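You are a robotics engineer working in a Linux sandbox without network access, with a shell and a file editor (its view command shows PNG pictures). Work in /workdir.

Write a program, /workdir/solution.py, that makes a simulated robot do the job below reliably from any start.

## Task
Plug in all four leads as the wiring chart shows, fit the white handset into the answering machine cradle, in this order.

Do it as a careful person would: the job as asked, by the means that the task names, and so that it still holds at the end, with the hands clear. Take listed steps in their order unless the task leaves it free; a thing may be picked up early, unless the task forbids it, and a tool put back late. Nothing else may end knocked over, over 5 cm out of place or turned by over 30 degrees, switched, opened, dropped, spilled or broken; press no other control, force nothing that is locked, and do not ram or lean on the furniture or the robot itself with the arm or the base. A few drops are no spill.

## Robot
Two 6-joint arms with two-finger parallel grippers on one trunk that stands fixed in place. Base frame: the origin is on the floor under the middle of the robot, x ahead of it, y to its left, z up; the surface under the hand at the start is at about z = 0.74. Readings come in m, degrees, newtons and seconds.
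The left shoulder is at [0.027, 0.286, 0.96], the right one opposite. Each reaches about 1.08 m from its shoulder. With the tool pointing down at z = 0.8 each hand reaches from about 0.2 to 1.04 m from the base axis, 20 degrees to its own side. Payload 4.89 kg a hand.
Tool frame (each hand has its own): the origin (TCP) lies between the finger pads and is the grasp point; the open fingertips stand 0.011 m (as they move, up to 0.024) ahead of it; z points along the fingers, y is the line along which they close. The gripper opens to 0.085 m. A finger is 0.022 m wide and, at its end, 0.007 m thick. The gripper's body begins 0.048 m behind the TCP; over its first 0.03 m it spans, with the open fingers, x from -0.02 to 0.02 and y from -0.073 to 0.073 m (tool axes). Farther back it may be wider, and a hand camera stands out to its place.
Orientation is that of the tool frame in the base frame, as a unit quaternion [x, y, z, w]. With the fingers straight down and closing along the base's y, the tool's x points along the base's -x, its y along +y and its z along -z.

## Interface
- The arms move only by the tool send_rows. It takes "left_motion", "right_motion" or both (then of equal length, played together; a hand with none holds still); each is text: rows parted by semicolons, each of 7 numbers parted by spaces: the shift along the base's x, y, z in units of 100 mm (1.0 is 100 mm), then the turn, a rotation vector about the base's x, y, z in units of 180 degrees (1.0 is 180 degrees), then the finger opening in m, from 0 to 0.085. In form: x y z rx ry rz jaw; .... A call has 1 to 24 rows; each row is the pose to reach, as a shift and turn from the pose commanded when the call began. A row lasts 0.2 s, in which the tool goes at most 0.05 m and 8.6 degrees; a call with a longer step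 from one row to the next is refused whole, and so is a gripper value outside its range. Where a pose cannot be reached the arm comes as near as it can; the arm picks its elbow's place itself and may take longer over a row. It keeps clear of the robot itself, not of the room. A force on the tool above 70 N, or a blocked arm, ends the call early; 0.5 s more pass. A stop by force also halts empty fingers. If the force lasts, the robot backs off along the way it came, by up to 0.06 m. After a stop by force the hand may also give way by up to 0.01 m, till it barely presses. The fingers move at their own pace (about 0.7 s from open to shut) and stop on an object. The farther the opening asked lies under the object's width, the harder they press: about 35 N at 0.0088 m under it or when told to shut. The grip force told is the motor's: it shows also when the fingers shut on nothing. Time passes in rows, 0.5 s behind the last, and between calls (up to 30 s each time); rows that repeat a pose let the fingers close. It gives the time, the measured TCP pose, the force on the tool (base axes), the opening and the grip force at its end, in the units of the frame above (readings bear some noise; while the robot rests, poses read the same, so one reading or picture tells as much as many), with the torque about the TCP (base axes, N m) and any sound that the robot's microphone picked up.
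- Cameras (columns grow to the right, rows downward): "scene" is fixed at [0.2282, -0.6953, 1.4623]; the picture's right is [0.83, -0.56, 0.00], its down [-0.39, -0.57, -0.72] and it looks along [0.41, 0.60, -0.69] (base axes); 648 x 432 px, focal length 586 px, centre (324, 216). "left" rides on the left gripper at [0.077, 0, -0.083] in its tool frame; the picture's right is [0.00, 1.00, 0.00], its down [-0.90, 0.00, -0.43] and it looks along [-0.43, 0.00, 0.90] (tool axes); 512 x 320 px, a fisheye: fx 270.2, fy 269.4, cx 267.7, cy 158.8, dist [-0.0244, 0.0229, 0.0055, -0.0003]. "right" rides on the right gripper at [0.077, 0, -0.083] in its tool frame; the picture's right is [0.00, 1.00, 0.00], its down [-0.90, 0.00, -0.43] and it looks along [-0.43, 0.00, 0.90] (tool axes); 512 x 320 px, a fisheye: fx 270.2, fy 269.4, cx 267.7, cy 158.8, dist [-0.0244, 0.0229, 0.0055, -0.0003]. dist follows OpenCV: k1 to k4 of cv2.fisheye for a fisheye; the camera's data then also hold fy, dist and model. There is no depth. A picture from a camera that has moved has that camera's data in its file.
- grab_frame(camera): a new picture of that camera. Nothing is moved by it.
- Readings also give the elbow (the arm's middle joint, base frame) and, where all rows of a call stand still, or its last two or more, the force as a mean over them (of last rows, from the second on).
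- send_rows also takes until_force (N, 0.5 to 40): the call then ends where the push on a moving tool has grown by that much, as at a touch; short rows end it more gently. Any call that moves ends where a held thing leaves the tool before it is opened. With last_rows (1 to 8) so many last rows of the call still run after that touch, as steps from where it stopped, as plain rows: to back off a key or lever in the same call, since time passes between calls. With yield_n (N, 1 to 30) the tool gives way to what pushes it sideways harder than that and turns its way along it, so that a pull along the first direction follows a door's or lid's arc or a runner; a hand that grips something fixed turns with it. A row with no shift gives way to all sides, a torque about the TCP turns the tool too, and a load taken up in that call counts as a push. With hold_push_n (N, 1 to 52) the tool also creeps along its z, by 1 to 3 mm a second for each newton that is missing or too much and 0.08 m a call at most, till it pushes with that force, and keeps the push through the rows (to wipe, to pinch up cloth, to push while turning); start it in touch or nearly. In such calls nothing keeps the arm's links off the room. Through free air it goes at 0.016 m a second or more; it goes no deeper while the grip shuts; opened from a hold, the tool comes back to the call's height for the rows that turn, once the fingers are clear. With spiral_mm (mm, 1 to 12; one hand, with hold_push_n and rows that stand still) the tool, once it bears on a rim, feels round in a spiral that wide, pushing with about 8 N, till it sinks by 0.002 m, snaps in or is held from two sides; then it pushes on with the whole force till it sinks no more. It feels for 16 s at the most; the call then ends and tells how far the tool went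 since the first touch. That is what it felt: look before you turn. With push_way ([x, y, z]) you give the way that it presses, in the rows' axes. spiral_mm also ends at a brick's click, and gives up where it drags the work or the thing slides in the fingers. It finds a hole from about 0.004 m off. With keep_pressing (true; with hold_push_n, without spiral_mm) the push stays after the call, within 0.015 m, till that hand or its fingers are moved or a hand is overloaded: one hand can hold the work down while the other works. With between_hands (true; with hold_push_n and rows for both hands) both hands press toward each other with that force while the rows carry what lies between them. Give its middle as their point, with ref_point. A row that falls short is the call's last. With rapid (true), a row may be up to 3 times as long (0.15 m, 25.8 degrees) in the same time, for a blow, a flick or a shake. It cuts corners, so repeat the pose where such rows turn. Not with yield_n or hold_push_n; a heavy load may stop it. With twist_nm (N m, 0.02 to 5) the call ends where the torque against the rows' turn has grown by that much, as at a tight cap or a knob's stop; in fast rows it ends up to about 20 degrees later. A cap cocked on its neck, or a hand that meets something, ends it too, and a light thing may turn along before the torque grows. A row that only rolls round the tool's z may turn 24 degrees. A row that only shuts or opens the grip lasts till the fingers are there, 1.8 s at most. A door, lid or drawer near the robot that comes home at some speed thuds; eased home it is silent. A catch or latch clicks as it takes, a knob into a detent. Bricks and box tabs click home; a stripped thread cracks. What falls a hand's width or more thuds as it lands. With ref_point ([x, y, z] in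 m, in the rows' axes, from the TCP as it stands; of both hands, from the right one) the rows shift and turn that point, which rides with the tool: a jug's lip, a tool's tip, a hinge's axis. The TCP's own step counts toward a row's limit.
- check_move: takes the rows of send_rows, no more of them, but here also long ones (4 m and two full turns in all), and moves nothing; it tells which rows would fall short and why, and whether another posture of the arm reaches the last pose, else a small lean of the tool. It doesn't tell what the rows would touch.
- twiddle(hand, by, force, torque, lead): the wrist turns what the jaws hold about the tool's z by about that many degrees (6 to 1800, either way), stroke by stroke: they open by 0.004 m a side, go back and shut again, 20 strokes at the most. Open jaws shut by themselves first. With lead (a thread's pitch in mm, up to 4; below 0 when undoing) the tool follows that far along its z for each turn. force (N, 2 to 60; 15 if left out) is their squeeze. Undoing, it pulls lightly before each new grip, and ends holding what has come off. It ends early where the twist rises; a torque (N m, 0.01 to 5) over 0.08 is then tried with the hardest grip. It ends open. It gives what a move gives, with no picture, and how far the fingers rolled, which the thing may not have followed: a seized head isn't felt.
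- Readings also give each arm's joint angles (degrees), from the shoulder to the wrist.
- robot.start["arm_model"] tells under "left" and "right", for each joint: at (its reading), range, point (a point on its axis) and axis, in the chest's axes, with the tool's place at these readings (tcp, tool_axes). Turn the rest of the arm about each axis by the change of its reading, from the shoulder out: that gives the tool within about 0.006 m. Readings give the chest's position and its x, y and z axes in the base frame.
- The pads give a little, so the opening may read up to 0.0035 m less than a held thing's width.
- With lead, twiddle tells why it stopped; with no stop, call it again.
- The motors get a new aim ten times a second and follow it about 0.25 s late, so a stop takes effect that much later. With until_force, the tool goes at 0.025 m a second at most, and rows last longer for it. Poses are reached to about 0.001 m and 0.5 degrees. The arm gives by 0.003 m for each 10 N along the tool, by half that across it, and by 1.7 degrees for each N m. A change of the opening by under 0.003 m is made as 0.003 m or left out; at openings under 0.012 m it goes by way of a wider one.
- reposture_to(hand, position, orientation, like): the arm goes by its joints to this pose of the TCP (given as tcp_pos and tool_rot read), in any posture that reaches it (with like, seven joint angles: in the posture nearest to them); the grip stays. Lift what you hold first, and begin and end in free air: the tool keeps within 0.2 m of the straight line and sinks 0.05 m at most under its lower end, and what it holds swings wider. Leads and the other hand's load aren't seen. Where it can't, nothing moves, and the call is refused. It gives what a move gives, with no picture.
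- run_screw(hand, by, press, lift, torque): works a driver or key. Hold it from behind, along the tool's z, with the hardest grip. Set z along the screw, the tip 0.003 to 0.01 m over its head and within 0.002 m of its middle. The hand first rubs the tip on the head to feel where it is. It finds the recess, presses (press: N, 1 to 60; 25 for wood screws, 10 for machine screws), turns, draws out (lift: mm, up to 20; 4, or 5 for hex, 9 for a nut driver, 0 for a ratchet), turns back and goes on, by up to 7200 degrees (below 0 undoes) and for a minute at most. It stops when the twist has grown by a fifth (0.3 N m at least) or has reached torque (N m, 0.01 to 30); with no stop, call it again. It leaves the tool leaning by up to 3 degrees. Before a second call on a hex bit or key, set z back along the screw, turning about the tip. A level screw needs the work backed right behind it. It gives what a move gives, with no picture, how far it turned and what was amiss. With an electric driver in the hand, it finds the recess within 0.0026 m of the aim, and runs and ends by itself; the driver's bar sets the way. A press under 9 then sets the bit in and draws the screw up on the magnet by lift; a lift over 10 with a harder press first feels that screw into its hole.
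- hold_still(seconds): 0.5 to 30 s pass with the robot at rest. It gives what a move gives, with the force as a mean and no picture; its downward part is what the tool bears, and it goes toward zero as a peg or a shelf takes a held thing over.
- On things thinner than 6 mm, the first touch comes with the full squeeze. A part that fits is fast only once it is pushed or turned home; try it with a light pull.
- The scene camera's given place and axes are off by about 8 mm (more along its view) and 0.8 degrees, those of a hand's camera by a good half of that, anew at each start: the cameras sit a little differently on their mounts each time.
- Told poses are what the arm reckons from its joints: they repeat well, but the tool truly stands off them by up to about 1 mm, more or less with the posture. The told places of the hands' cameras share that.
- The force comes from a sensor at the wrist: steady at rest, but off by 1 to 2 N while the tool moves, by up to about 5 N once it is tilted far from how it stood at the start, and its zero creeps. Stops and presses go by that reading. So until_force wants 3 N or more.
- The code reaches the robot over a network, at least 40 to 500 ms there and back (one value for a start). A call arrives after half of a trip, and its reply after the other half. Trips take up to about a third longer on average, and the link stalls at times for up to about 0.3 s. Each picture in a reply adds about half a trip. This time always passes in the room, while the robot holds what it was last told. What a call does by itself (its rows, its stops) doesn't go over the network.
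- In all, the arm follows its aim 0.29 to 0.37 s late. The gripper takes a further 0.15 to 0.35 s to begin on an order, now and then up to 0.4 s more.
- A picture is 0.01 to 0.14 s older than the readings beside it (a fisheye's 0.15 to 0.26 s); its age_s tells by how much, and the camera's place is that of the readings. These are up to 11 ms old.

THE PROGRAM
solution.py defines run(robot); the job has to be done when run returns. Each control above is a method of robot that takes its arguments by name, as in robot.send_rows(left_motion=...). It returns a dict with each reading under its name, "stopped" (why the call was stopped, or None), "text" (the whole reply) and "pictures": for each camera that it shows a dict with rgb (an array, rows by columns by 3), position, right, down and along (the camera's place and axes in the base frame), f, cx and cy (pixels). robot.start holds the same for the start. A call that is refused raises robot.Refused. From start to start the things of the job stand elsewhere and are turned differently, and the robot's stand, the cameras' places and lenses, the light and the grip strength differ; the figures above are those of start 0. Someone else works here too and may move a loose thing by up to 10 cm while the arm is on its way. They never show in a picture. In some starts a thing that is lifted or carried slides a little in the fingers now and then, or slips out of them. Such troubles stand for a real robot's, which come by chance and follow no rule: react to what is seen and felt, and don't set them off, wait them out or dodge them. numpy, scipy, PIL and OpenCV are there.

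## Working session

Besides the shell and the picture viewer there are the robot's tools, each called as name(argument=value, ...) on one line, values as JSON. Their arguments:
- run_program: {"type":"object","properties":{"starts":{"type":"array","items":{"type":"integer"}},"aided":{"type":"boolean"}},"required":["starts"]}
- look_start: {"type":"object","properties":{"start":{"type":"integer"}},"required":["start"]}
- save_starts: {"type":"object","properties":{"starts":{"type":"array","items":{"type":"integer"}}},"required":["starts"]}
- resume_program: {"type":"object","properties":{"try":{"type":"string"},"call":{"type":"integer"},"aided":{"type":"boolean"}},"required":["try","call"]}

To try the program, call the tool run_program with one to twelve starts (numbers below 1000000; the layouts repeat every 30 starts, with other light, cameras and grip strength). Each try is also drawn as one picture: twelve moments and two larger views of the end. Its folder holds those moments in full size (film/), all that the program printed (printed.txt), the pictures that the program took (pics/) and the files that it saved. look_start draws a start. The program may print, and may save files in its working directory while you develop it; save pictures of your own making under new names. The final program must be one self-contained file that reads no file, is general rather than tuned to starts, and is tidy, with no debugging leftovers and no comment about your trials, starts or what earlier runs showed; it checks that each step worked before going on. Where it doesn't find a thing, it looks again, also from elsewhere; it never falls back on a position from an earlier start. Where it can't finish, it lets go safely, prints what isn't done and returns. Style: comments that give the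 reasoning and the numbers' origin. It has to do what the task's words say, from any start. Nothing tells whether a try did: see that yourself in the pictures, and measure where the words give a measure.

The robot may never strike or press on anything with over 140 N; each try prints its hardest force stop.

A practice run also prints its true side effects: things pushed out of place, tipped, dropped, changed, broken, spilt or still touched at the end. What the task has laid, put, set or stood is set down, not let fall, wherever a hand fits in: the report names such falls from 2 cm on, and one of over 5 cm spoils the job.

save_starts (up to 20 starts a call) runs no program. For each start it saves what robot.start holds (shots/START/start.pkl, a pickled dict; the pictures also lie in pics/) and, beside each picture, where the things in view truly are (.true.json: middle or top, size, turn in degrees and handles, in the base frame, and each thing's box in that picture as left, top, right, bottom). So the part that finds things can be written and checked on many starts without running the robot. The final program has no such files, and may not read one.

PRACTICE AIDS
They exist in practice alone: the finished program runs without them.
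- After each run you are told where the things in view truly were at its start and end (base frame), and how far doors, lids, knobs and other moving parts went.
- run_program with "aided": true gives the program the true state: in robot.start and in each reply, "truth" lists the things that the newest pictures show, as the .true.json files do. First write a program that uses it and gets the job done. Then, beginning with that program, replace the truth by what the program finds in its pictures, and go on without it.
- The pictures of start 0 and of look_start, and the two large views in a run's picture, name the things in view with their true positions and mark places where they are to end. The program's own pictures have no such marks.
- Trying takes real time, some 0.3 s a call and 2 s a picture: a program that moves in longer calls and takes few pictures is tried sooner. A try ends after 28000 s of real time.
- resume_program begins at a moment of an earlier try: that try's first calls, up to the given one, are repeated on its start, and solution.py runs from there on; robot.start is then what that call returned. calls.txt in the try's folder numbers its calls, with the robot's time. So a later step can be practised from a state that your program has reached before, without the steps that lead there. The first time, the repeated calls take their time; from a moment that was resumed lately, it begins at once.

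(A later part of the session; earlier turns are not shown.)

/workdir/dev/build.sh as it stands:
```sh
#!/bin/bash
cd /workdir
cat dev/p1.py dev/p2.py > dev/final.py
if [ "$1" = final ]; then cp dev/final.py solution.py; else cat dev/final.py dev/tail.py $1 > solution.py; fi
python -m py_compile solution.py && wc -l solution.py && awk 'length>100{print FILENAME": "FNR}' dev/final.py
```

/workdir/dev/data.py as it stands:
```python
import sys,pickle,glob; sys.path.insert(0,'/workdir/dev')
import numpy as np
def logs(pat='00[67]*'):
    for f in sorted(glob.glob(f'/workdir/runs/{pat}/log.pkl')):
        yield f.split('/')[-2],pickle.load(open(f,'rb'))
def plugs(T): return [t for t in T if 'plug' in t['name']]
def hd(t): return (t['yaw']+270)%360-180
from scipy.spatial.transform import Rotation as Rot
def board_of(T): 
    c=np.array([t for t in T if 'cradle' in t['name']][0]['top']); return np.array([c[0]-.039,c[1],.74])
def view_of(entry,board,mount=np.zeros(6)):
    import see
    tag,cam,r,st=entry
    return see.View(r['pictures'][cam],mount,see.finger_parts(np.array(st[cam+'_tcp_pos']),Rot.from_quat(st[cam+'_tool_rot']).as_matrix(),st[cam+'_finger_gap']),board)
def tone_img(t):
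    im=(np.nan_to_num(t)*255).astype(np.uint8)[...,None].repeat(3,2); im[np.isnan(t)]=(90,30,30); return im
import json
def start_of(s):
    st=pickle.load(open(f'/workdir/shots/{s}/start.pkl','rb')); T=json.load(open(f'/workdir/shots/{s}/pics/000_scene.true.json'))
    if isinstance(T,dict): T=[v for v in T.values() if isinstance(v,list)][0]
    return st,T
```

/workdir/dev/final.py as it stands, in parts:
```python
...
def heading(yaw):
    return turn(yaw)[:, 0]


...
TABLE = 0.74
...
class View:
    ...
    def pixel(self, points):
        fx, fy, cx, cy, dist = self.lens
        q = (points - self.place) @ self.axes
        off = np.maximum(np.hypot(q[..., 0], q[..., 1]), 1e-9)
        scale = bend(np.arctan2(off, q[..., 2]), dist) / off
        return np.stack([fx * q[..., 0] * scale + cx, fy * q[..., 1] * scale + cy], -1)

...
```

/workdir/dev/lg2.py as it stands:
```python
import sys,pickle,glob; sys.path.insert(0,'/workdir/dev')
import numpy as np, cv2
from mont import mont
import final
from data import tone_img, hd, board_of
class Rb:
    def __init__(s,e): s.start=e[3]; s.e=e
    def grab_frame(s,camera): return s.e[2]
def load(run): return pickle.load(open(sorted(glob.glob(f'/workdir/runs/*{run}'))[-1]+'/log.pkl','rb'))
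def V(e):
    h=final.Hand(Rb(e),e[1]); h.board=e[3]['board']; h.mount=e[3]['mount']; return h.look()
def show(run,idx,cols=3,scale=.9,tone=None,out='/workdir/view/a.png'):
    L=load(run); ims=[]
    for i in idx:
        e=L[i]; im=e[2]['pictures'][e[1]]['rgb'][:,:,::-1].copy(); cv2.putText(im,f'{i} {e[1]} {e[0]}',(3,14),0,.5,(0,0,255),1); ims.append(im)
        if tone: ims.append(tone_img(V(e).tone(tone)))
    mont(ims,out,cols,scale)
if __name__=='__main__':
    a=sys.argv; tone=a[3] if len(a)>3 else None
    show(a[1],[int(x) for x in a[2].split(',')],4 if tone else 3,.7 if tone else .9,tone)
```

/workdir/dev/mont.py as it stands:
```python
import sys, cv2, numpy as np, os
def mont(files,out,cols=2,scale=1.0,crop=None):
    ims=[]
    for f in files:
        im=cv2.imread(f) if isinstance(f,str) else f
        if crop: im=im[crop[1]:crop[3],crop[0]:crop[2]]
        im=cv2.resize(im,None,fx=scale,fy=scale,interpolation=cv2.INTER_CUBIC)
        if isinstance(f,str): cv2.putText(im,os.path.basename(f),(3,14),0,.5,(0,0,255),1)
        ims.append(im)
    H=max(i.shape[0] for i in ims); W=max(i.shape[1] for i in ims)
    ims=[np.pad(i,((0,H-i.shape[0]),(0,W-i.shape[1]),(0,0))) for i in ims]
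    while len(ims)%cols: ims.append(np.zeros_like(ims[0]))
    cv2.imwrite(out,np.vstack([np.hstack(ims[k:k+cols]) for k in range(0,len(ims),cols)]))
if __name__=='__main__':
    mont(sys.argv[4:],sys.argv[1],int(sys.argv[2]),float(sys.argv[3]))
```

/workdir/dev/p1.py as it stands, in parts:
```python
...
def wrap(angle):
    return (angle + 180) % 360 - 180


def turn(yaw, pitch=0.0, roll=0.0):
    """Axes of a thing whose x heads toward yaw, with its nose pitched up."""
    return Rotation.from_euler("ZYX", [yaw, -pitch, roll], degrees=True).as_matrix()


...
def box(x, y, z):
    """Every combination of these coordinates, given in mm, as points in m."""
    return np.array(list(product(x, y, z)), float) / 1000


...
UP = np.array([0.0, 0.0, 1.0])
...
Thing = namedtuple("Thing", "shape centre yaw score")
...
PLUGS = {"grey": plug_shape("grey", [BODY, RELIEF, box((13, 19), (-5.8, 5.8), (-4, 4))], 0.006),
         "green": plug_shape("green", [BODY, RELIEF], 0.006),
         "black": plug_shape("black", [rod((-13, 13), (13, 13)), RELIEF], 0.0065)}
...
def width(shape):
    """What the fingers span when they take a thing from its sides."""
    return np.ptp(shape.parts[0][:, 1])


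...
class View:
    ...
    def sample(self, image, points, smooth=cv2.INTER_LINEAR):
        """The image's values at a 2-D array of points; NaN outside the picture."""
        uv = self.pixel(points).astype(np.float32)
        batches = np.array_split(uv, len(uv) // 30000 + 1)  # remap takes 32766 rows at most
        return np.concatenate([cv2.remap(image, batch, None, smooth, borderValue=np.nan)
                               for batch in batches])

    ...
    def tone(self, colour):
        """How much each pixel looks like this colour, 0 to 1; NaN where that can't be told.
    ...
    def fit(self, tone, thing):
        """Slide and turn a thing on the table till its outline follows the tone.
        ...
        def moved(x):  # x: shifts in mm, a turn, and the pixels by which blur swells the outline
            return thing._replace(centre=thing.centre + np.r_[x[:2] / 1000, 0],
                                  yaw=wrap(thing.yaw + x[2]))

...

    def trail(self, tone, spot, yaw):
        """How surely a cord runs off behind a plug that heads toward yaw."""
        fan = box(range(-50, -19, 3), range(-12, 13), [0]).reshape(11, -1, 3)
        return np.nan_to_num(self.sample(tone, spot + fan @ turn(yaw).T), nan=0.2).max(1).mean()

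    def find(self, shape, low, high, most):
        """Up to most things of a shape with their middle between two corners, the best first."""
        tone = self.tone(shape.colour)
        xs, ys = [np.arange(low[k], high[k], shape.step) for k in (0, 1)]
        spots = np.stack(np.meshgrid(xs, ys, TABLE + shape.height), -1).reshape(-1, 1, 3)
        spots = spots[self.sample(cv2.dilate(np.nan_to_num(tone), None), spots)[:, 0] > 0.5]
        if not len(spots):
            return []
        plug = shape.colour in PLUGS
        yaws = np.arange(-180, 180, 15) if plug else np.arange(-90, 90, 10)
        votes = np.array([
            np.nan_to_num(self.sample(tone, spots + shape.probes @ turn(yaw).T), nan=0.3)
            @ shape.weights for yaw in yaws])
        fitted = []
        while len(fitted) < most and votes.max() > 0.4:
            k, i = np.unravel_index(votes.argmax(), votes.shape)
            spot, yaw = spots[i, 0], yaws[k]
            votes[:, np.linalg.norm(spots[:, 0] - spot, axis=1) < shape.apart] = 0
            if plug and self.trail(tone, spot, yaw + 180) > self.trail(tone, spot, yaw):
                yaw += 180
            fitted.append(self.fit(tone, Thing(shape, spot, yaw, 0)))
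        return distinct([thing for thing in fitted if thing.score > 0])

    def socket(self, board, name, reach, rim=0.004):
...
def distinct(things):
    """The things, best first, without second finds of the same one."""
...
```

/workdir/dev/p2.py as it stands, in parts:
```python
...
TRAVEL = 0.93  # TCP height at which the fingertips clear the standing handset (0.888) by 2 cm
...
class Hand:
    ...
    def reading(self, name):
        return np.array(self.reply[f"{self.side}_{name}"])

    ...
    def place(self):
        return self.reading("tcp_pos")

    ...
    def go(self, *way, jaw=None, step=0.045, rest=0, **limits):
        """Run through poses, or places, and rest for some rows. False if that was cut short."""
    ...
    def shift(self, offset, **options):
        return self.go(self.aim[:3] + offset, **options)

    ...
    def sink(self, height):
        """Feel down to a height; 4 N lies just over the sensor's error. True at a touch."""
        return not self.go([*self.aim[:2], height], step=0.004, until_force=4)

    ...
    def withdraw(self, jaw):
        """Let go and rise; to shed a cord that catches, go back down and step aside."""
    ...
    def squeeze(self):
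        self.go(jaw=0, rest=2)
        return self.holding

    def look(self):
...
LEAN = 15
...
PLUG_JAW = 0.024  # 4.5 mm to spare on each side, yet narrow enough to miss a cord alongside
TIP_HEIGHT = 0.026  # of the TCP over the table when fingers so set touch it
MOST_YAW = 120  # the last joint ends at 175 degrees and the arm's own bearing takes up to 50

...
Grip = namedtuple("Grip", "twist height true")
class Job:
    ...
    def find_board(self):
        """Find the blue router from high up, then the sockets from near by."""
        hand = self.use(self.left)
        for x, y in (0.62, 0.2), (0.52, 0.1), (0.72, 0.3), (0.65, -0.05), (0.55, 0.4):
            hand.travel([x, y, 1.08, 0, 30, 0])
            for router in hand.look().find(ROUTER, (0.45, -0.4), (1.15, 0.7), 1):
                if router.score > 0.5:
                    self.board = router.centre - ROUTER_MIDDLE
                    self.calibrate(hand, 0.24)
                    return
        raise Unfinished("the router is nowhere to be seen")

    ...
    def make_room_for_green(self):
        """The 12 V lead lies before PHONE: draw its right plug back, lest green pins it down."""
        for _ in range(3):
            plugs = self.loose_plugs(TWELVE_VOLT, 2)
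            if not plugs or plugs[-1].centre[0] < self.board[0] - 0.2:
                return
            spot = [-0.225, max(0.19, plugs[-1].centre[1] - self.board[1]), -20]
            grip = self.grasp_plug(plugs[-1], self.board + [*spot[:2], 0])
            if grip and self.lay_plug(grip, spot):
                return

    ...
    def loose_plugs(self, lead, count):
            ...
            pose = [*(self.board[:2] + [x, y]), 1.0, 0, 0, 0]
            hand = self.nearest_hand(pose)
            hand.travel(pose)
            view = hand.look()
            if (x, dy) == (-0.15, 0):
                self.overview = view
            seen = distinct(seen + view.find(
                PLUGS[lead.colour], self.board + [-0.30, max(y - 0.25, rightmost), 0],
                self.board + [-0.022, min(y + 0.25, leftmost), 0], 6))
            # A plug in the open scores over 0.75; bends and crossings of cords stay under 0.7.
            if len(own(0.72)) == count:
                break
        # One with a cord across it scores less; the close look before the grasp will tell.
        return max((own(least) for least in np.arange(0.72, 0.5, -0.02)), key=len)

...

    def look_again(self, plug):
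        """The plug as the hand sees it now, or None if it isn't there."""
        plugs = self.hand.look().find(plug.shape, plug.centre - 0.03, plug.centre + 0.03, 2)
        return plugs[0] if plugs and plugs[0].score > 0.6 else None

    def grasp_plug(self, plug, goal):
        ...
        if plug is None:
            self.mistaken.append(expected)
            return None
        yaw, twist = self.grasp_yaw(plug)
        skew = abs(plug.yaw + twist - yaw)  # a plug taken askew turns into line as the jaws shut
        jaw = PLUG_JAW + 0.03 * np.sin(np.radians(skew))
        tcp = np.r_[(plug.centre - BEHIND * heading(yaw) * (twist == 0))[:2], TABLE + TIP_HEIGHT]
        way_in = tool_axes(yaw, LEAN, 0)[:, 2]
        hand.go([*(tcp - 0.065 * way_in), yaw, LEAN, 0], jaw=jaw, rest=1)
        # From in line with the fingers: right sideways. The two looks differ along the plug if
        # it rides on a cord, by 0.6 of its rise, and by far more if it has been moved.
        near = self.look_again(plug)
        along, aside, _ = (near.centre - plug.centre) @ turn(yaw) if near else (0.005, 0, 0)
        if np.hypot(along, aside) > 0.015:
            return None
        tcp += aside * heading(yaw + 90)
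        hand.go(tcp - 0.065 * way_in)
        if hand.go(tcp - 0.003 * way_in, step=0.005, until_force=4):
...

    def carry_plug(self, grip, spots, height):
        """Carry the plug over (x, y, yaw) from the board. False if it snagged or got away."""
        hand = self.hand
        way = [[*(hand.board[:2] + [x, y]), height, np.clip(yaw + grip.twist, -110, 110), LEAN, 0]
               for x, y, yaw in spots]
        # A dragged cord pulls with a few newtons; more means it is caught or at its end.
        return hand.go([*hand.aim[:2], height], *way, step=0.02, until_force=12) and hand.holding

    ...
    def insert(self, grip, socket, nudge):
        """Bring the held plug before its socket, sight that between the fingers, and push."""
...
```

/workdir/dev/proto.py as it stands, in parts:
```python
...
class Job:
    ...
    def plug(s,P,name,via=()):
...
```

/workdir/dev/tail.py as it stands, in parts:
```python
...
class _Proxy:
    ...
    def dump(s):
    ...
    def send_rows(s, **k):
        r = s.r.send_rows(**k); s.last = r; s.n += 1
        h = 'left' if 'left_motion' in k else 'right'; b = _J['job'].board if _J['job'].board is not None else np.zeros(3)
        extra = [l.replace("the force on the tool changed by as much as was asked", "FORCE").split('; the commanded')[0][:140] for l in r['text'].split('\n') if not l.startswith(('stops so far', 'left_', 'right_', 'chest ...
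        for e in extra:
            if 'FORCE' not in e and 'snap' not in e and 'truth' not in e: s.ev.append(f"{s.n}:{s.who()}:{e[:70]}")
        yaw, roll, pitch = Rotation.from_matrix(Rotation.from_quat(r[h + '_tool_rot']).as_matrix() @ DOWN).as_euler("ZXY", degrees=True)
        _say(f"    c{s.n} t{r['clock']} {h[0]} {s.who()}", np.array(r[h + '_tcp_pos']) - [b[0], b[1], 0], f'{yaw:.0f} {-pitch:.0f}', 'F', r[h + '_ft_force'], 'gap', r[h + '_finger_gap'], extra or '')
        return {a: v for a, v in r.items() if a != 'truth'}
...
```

```bash
cd /workdir; cp dev/p1.py dev/p1_v2.py; cp dev/p2.py dev/p2_v2.py; python - <<'E'
p='dev/p1.py'; s=open(p).read()
s=s.replace('''    def trail(self, tone, spot, yaw):
        """How surely a cord runs off behind a plug that heads toward yaw."""
        fan = box(range(-50, -19, 3), range(-12, 13), [0]).reshape(11, -1, 3)
        return np.nan_to_num(self.sample(tone, spot + fan @ turn(yaw).T), nan=0.2).max(1).mean()
''','''    def trail(self, tone, plug):
        """How surely a cord runs off behind a plug."""
        fan = box(range(-50, -19, 3), range(-12, 13), [0]).reshape(11, -1, 3)
        seen = self.sample(tone, plug.centre + fan @ turn(plug.yaw).T)
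        return np.nan_to_num(seen, nan=0.2).max(1).mean()
''')
s=s.replace('''            spot, yaw = spots[i, 0], yaws[k]
            votes[:, np.linalg.norm(spots[:, 0] - spot, axis=1) < shape.apart] = 0
            if plug and self.trail(tone, spot, yaw + 180) > self.trail(tone, spot, yaw):
                yaw += 180
            fitted.append(self.fit(tone, Thing(shape, spot, yaw, 0)))
        return distinct([thing for thing in fitted if thing.score > 0])
''','''            votes[:, np.linalg.norm(spots[:, 0] - spots[i], axis=1) < shape.apart] = 0
            thing = self.fit(tone, Thing(shape, spots[i, 0], yaws[k], 0))
            # A plug's outline fits nearly as well backward: it is the cord that tells its ends.
            backward = thing._replace(yaw=wrap(thing.yaw + 180))
            if plug and self.trail(tone, backward) > self.trail(tone, thing):
                thing = self.fit(tone, backward)
            fitted.append(thing)
        return distinct([thing for thing in fitted if thing.score > 0
                         and np.all(((low < thing.centre) & (thing.centre < high))[:2])])
''')
open(p,'w').write(s)
p='dev/p2.py'; s=open(p).read()
s=s.replace('''(0.45, -0.4), (1.15, 0.7), 1)''','''(0.45, -0.4, 0), (1.15, 0.7, 0), 1)''')
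s=s.replace('''MOST_YAW = 120 ''','''NEAREST = -0.021  # x from the board of a plug whose tip touches a face; nearer ones are in sockets
MOST_YAW = 120 ''')
s=s.replace("self.board + [-0.022, min(y + 0.25, leftmost), 0], 6))","self.board + [NEAREST, min(y + 0.25, leftmost), 0], 6))")
s=s.replace('''        plugs = self.hand.look().find(plug.shape, plug.centre - 0.03, plug.centre + 0.03, 2)
''','''        high = np.minimum(plug.centre + 0.03, self.board + [NEAREST, 1, 0])
        plugs = self.hand.look().find(plug.shape, plug.centre - 0.03, high, 2)
''')
open(p,'w').write(s)
E
dev/build.sh
cat > dev/tdir.py <<'E'
import sys; sys.path.insert(0,'/workdir/dev')
from lg2 import *; from final import *; from data import plugs
import collections
R=[]
for d in sorted(glob.glob('/workdir/runs/'+sys.argv[1]+'*')):
    if not glob.glob(d+'/log.pkl'): continue
    L=load(d.split('/')[-1])
    for i,e in enumerate(L):
        if e[0] not in('loose_plugs','look_again') or not e[2].get('truth'): continue
        v=V(e); tcp=np.array(e[3][e[1]+'_tcp_pos'])
        P=[t for t in plugs(e[2]['truth']) if t['centre'][2]<.757]
        if e[0]=='look_again': P=sorted([t for t in P if np.linalg.norm(np.array(t['centre'][:2])-tcp[:2])<.04],key=lambda t:np.linalg.norm(np.array(t['centre'][:2])-tcp[:2]))[:1]
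        else: P=[t for t in P if abs(t['centre'][1]-v.place[1])<.2][:2]
        for t in P:
            col=[c for c in PLUGS if c in t['name']][0]; c=np.array(t['centre'])+np.r_[np.random.randn(2)*.002,0]
            F=v.find(PLUGS[col],c-.03,c+.03,2); F=[f for f in F if np.linalg.norm(f.centre[:2]-t['centre'][:2])<.015]
            if not F: R.append((d[-12:],i,e[0],col,0,0,0,0,0)); continue
            f=F[0]; tone=v.tone(col)
            R.append((d[-12:],i,e[0],col,round(float(f.score),2),round(abs(wrap(f.yaw-hd(t)))),round(float(v.trail(tone,f)-v.trail(tone,f._replace(yaw=f.yaw+180))),2),round(1000*np.linalg.norm(f.centre[:2]-t['centre'][:2]),1),round(t['centre'][2],3)))
    del L
pickle.dump(R,open('/workdir/view/tdir_'+sys.argv[2]+'.pkl','wb'))
print(len(R),'miss',sum(r[4]<.6 for r in R))
print('wrong',[r for r in R if r[4]>=.55 and r[5]>25])
print('low margin',[r for r in R if r[4]>=.6 and r[5]<=25 and r[6]<.15])
E
(timeout 550 python dev/tdir.py 016 a > view/o1.txt 2>&1 &) ; timeout 550 python dev/tdir.py 013 b; sleep 20; cat view/o1.txt
```

```text
1176 solution.py
390 miss 1
wrong []
low margin []
```

```bash
cd /workdir; sleep 45; cat view/o1.txt; timeout 500 python dev/tdir.py 01[25] c
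```

```text
658 miss 8
wrong [('016_start122', 33, 'loose_plugs', 'grey', 0.76, 168, 0.41, np.float64(3.6), 0.748), ('016_start122', 34, 'look_again', 'grey', 0.64, 174, 0.77, np.float64(6.1), 0.748), ('016_start122', 36, 'loose_plugs', 'grey', 0.89, 176, 0.55, np.float64(5.4), 0.748), ('016_start122', 37, 'look_again', 'grey', 0.59, 174, 0.73, np.float64(6.2), 0.748), ('016_start122', 38, 'look_again', 'grey', 0.62, 168, 0.6, np.float64(3.0), 0.748), ('016_start122', 39, 'loose_plugs', 'grey', 0.88, 180, 0.47, np.float64(6.4), 0.747), ('016_start122', 40, 'look_again', 'grey', 0.58, 174, 0.66, np.float64(6.7), 0.747), ('016_start122', 41, 'loose_plugs', 'grey', 0.87, 179, 0.44, np.float64(6.5), 0.747), ('016_start122', 42, 'loose_plugs', 'grey', 0.73, 178, 0.16, np.float64(3.4), 0.747), ('016_start122', 43, 'loose_plugs', 'grey', 0.9, 179, 0.26, np.float64(6.3), 0.747), ('016_start122', 45, 'loose_plugs', 'grey', 0.84, 178, 0.55, np.float64(5.8), 0.747), ('016_start122', 46, 'loose_plugs', 'grey', 0.74, 173, 0.64, np.float64(6.3), 0.747), ('016_start122', 49, 'loose_plugs', 'grey', 0.88, 178, 0.49, np.float64(6.1), 0.747), ('016_start122', 50, 'loose_plugs', 'grey', 0.79, 179, 0.18, np.float64(2.8), 0.747), ('016_start122', 51, 'loose_plugs', 'grey', 0.88, 177, 0.34, np.float64(5.1), 0.747), ('016_start122', 53, 'loose_plugs', 'grey', 0.85, 178, 0.6, np.float64(5.4), 0.747), ('016_start122', 56, 'loose_plugs', 'grey', 0.87, 180, 0.39, np.float64(5.7), 0.747), ('016_start122', 57, 'loose_plugs', 'grey', 0.73, 178, 0.21, np.float64(3.6), 0.747), ('016_start122', 58, 'loose_plugs', 'grey', 0.89, 179, 0.39, np.float64(5.7), 0.747), ('016_start122', 60, 'loose_plugs', 'grey', 0.85, 178, 0.57, np.float64(5.3), 0.747), ('016_start122', 61, 'loose_plugs', 'grey', 0.75, 175, 0.68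, np.float64(6.3), 0.747), ('016_start122', 64, 'loose_plugs', 'grey', 0.79, 179, 0.36, np.float64(3.0), 0.747), ('016_start122', 92, 'loose_plugs', 'grey', 0.69, 174, 0.59, np.float64(3.8), 0.747), ('016_start122', 100, 'loose_plugs', 'grey', 0.87, 180, 0.26, np.float64(2.1), 0.746), ('016_start122', 104, 'loose_plugs', 'grey', 0.85, 179, 0.13, np.float64(2.2), 0.746), ('016_start122', 130, 'loose_plugs', 'grey', 0.67, 178, 0.24, np.float64(3.2), 0.746), ('016_start122', 131, 'loose_plugs', 'grey', 0.68, 175, 0.42, np.float64(3.1), 0.746), ('016_start122', 132, 'look_again', 'grey', 0.66, 172, 0.55, np.float64(4.1), 0.746), ('016_start122', 133, 'look_again', 'grey', 0.69, 173, 0.78, np.float64(5.1), 0.746), ('016_start122', 134, 'loose_plugs', 'grey', 0.75, 180, 0.3, np.float64(4.2), 0.748), ('016_start122', 135, 'look_again', 'grey', 0.77, 178, 0.55, np.float64(2.9), 0.748), ('016_start122', 136, 'look_again', 'grey', 0.8, 180, 0.45, np.float64(3.0), 0.748), ('016_start122', 137, 'loose_plugs', 'grey', 0.76, 173, 0.39, np.float64(3.2), 0.746), ('016_start122', 138, 'look_again', 'grey', 0.76, 174, 0.54, np.float64(2.8), 0.746), ('016_start122', 139, 'look_again', 'grey', 0.75, 171, 0.54, np.float64(6.7), 0.746), ('016_start122', 158, 'loose_plugs', 'grey', 0.88, 167, 0.05, np.float64(4.0), 0.752), ('016_start122', 162, 'loose_plugs', 'grey', 0.89, 178, 0.02, np.float64(2.7), 0.752), ('016_start122', 166, 'loose_plugs', 'grey', 0.89, 168, 0.07, np.float64(4.8), 0.752), ('016_start132', 60, 'look_again', 'black', 0.67, 177, 0.22, np.float64(5.1), 0.746)]
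low margin [('016_start122', 99, 'loose_plugs', 'grey', 0.67, 3, 0.02, np.float64(2.3), 0.746), ('016_start122', 103, 'loose_plugs', 'grey', 0.83, 5, 0.06, np.float64(5.9), 0.746), ('016_start122', 111, 'loose_plugs', 'grey', 0.69, 3, 0.14, np.float64(4.9), 0.746), ('016_start122', 140, 'loose_plugs', 'grey', 0.91, 4, 0.08, np.float64(2.0), 0.75), ('016_start122', 143, 'loose_plugs', 'grey', 0.93, 3, 0.04, np.float64(3.4), 0.751), ('016_start122', 144, 'look_again', 'grey', 0.86, 1, 0.12, np.float64(0.9), 0.751), ('016_start122', 148, 'look_again', 'grey', 0.86, 1, 0.1, np.float64(6.2), 0.752), ('016_start122', 151, 'loose_plugs', 'grey', 0.92, 5, -0.02, np.float64(2.9), 0.752), ('016_start122', 154, 'loose_plugs', 'grey', 0.93, 5, 0.1, np.float64(2.4), 0.751), ('016_start122', 157, 'loose_plugs', 'grey', 0.92, 4, -0.02, np.float64(2.3), 0.752), ('016_start122', 159, 'loose_plugs', 'grey', 0.93, 8, 0.03, np.float64(3.6), 0.752), ('016_start122', 165, 'loose_plugs', 'grey', 0.92, 3, -0.0, np.float64(2.9), 0.752), ('016_start122', 167, 'loose_plugs', 'grey', 0.94, 8, 0.11, np.float64(3.5), 0.752)]
612 miss 0
wrong []
low margin []
```

```bash
cd /workdir; cat > dev/crop.py <<'E'
import sys; sys.path.insert(0,'/workdir/dev')
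from lg2 import *; from final import *; from data import plugs
def crops(run,idx,col):
    L=load(run); ims=[]
    for i in idx:
        e=L[i]; v=V(e); tcp=np.array(e[3][e[1]+'_tcp_pos'])
        P=sorted([t for t in plugs(e[2]['truth']) if t['centre'][2]<.76 and col in t['name']],key=lambda t:np.linalg.norm(np.array(t['centre'][:2])-tcp[:2]))
        t=P[0]; u=v.pixel(np.array(t['centre'])); w=70 if e[0]=='loose_plugs' else 140
        tip=v.pixel(np.array(t['centre'])+.02*heading(hd(t)))
        for src in v.rgb[:,:,::-1].copy(), tone_img(v.tone(col)):
            im=cv2.resize(cv2.getRectSubPix(src,(w,w),tuple(u)),(180,180),interpolation=cv2.INTER_CUBIC)
            cv2.circle(im,tuple(((tip-u)*180/w+90).astype(int)),2,(0,0,255),-1)
            cv2.putText(im,f'{i}',(3,14),0,.5,(0,0,255),1); ims.append(im)
    return ims
if __name__=='__main__':
    mont(crops('016_start122',[33,34,35,36,37,38,39,100,132,133,135,136,144,148,158],'grey')+crops('016_start132',[60],'black'),'/workdir/view/a.png',8,1)
E
python dev/crop.py
```

```text
(no output)
```

View /workdir/view/a.png

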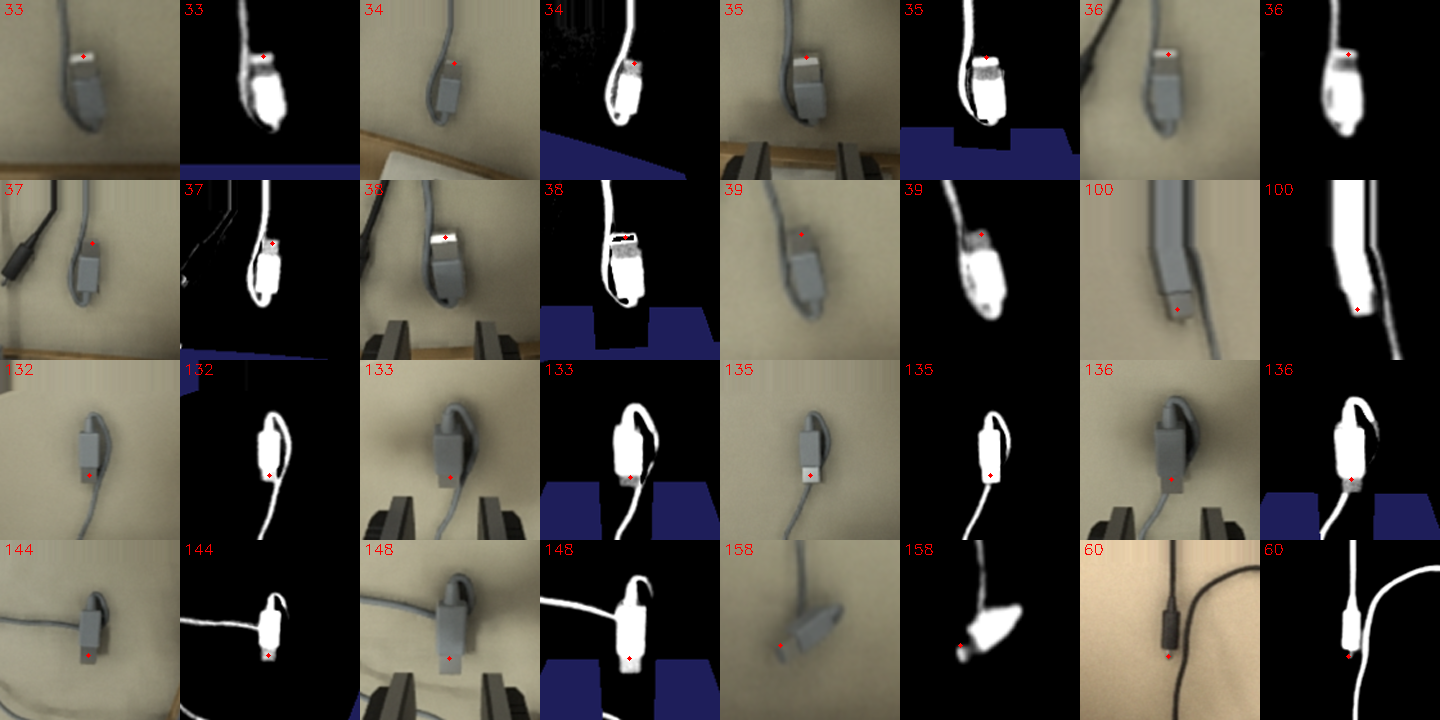

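```bash
cd /workdir; cat > dev/tdir2.py <<'E'
import sys; sys.path.insert(0,'/workdir/dev')
from lg2 import *; from final import *; from data import plugs
R=[]
fan=box(range(-60,-12,1),range(-20,21),[0]).reshape(48,-1,3)
for d in sorted(glob.glob('/workdir/runs/'+sys.argv[1]+'*')):
    if not glob.glob(d+'/log.pkl'): continue
    L=load(d.split('/')[-1])
    for i,e in enumerate(L):
        if e[0] not in('loose_plugs','look_again') or not e[2].get('truth'): continue
        v=V(e); tcp=np.array(e[3][e[1]+'_tcp_pos'])
        P=[t for t in plugs(e[2]['truth']) if t['centre'][2]<.757]
        if e[0]=='look_again': P=sorted([t for t in P if np.linalg.norm(np.array(t['centre'][:2])-tcp[:2])<.04],key=lambda t:np.linalg.norm(np.array(t['centre'][:2])-tcp[:2]))[:1]
        else: P=[t for t in P if abs(t['centre'][1]-v.place[1])<.2][:2]
        for t in P:
            col=[c for c in PLUGS if c in t['name']][0]; c=np.r_[t['centre'][:2],TABLE+PLUGS[col].height]; tone=v.tone(col)
            a=v.fit(tone,Thing(PLUGS[col],c,hd(t),0)); b=v.fit(tone,a._replace(yaw=a.yaw+180))
            if not max(a.score,b.score)>.55: continue
            R.append(dict(run=d[-12:],i=i,kind='survey' if e[0]=='loose_plugs' else 'top' if tcp[2]>.9 else 'near',col=col,sa=a.score,sb=b.score,
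              fa=v.sample(tone,a.centre+fan@turn(a.yaw).T).astype(np.float16),fb=v.sample(tone,b.centre+fan@turn(b.yaw).T).astype(np.float16)))
    del L
pickle.dump(R,open('/workdir/view/tdir2_'+sys.argv[2]+'.pkl','wb')); print(len(R))
E
(timeout 570 python dev/tdir2.py 01[56] a > view/o1.txt 2>&1 &) ; timeout 550 python dev/tdir2.py 01[23] b; sleep 15; cat view/o1.txt
```

```text
763
891
```

```bash
cd /workdir; cat > dev/tdir3.py <<'E'
import pickle,numpy as np,warnings; warnings.simplefilter('ignore')
R=pickle.load(open('/workdir/view/tdir2_a.pkl','rb'))+pickle.load(open('/workdir/view/tdir2_b.pkl','rb'))
d=-np.arange(-60,-12)[:,None]; y=np.abs(np.arange(-20,21))[None]
hair=np.array([r['run']=='016_start122' and r['i']>32 and r['col']=='grey' for r in R]); kind=np.array([r['kind'] for r in R]); col=np.array([r['col'] for r in R])
ds=np.array([r['sa']-r['sb'] for r in R])
for c in 'grey','green','black':
  for k in 'survey','top','near':
    m=(col==c)&(kind==k); print(c,k,m.sum(),'dscore pct',np.round(np.nanpercentile(ds[m&~hair],[0,2,10,50]),3),'hair',np.round(np.nanpercentile(ds[m&hair],[0,10,50,100]),3) if (m&hair).any() else '')
def trail(f,lo,hi,w0,sl,nan):
    f=f.astype(np.float32); m=(y<=w0+sl*(d-20).clip(0)); rows=(d[:,0]>=lo)&(d[:,0]<=hi)
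    return np.where(m,np.nan_to_num(f,nan=nan),0).max(1)[rows].mean()
for p in [(20,50,12,0,.2),(20,50,2,.35,.2),(20,50,2,.35,.5),(20,40,2,.35,.4),(20,40,2,.5,.4),(22,36,2,.4,.4),(17,36,2,.4,.4),(20,32,2,.4,.4),(25,40,2,.3,.4),(20,50,1,.25,.4)]:
    dt=np.array([trail(r['fa'],*p)-trail(r['fb'],*p) for r in R])
    print(p,np.round(np.sort(dt[~hair])[:8],2),'hair wrong',(dt[hair]<0).sum(),hair.sum(), [ (np.round(np.nanmin((dt+k*ds)[~hair]),2),int(((dt+k*ds)[hair]<0).sum())) for k in (2,5)])
E
python dev/tdir3.py
```

```text
grey survey 193 dscore pct [-0.002  0.01   0.017  0.03 ] hair [-0.058 -0.043  0.011  0.087]
grey top 94 dscore pct [-0.     0.004  0.014  0.024] hair [-0.082 -0.032  0.031  0.177]
grey near 95 dscore pct [-0.005  0.01   0.019  0.027] hair [-0.022 -0.005  0.024  0.086]
green survey 230 dscore pct [0.043 0.062 0.074 0.09 ] hair 
green top 92 dscore pct [0.11  0.111 0.113 0.121] hair 
green near 92 dscore pct [0.07  0.072 0.073 0.078] hair 
black survey 409 dscore pct [-0.055  0.003  0.028  0.07 ] hair 
black top 225 dscore pct [-0.012  0.035  0.067  0.089] hair 
black near 224 dscore pct [-0.012  0.009  0.035  0.068] hair 
(20, 50, 12, 0, 0.2) [-0.05  0.14  0.15  0.16  0.17  0.2   0.21  0.26] hair wrong 44 66 [(np.float32(0.12), 42), (np.float32(0.2), 40)]
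(20, 50, 2, 0.35, 0.2) [0.14 0.15 0.16 0.2  0.2  0.21 0.26 0.27] hair wrong 40 66 [(np.float32(0.17), 37), (np.float32(0.2), 38)]
(20, 50, 2, 0.35, 0.5) [0.05 0.14 0.15 0.16 0.2  0.2  0.21 0.26] hair wrong 38 66 [(np.float32(0.17), 34), (np.float32(0.2), 34)]
(20, 40, 2, 0.35, 0.4) [0.14 0.16 0.17 0.17 0.18 0.22 0.28 0.29] hair wrong 33 66 [(np.float32(0.18), 33), (np.float32(0.21), 30)]
(20, 40, 2, 0.5, 0.4) [0.13 0.14 0.17 0.17 0.18 0.2  0.23 0.28] hair wrong 38 66 [(np.float32(0.18), 36), (np.float32(0.21), 34)]
(22, 36, 2, 0.4, 0.4) [0.12 0.14 0.15 0.15 0.17 0.17 0.21 0.25] hair wrong 36 66 [(np.float32(0.17), 36), (np.float32(0.15), 30)]
(17, 36, 2, 0.4, 0.4) [0.11 0.11 0.18 0.2  0.21 0.23 0.25 0.26] hair wrong 27 66 [(np.float32(0.18), 29), (np.float32(0.04), 23)]
(20, 32, 2, 0.4, 0.4) [0.01 0.1  0.11 0.14 0.15 0.16 0.16 0.18] hair wrong 26 66 [(np.float32(0.07), 21), (np.float32(-0.09), 21)]
(25, 40, 2, 0.3, 0.4) [-0.01  0.07  0.11  0.16  0.16  0.19  0.21  0.28] hair wrong 38 66 [(np.float32(0.12), 38), (np.float32(0.15), 35)]
(20, 50, 1, 0.25, 0.4) [0.14 0.15 0.15 0.16 0.2  0.21 0.26 0.28] hair wrong 33 66 [(np.float32(0.17), 32), (np.float32(0.2), 31)]
```

```bash
cd /workdir; python - <<'E'
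p='dev/p1.py'; s=open(p).read()
s=s.replace('''        """How surely a cord runs off behind a plug."""
        fan = box(range(-50, -19, 3), range(-12, 13), [0]).reshape(11, -1, 3)
        seen = self.sample(tone, plug.centre + fan @ turn(plug.yaw).T)
        return np.nan_to_num(seen, nan=0.2).max(1).mean()
''','''        """How surely a cord runs off within 16 degrees from the back of a plug's body."""
        ways = np.array([heading(plug.yaw + angle) for angle in range(-16, 17, 2)])
        fan = plug.centre - 0.013 * heading(plug.yaw) - np.arange(7, 38, 3)[:, None, None] * ways / 1000
        return np.nan_to_num(self.sample(tone, fan), nan=0.2).max(1).mean()
''')
s=s.replace('''        fan = plug.centre - 0.013 * heading(plug.yaw) - np.arange(7, 38, 3)[:, None, None] * ways / 1000
''','''        back = plug.centre - 0.013 * heading(plug.yaw)
        fan = back - np.multiply.outer(np.linspace(0.007, 0.037, 11), ways)
''')
open(p,'w').write(s)
p='dev/p2.py'; s=open(p).read()
old=s[s.index('        hand.go([*(tcp - 0.065 * way_in), yaw, LEAN, 0], jaw=jaw, rest=1)\n'):s.index('    def carry_plug')]
new='''        start = tcp - 0.065 * way_in
        hand.go([*start[:2], TRAVEL, yaw, LEAN, 0], jaw=jaw)
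        if not hand.go(start, step=0.02, rest=1, until_force=8):
            return None
        # From in line with the fingers: right sideways. The two looks differ along the plug if
        # it rides on a cord, by 0.6 of its rise, and by far more if it has been moved.
        near = self.look_again(plug)
        along, aside, _ = (near.centre - plug.centre) @ turn(yaw) if near else np.zeros(3)
        if np.hypot(along, aside) > 0.015:
            return None
        tcp += aside * heading(yaw + 90)
        hand.go(tcp - 0.065 * way_in)
        if hand.go(tcp - 0.003 * way_in, step=0.005, until_force=4):
            hand.sink(tcp[2] - 0.004)
        rise = hand.place[2] - tcp[2]  # a cord under a finger makes 3 mm, another plug 13
        hand.shift(0.0015 * UP)  # lest the fingers, which advance as they shut, rub on the table
        if rise > 0.016 or not hand.squeeze():
            hand.withdraw(PLUG_JAW)
            return None
        looks_agree = near and abs(along) < 0.0045 and abs(wrap(near.yaw - plug.yaw)) < 20
        true = (looks_agree and twist == 0 and skew < 10 and rise < 0.0025
                and abs(hand.reading("finger_gap") - width(plug.shape)) < 0.0018)
        return Grip(twist, hand.place[2] - plug.centre[2], true)

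'''
s=s.replace(old,new)
open(p,'w').write(s)
E
dev/build.sh; sed -i 's/^print(.wrong.,\[r for r in R if /print("wrong",[r for r in R if not (r[0]=="016_start122" and r[1]>32) and /; s/^print(.low margin.,\[r for r in R if /print("low",[r for r in R if not (r[0]=="016_start122" and r[1]>32) and /' dev/tdir.py; (timeout 550 python dev/tdir.py 016 a > view/o1.txt 2>&1 &) ; timeout 550 python dev/tdir.py 01[35] b; sleep 30; cat view/o1.txt
```

```text
1181 solution.py
628 miss 1
wrong []
low []
658 miss 7
wrong []
low []
```

```bash
cd /workdir; sed -i 's/looks_agree = near and abs(along) < 0.0045 and/looks_agree = bool(near) and abs(along) < 0.0045 and/' dev/p2.py; dev/build.sh
```

```text
1181 solution.py
```

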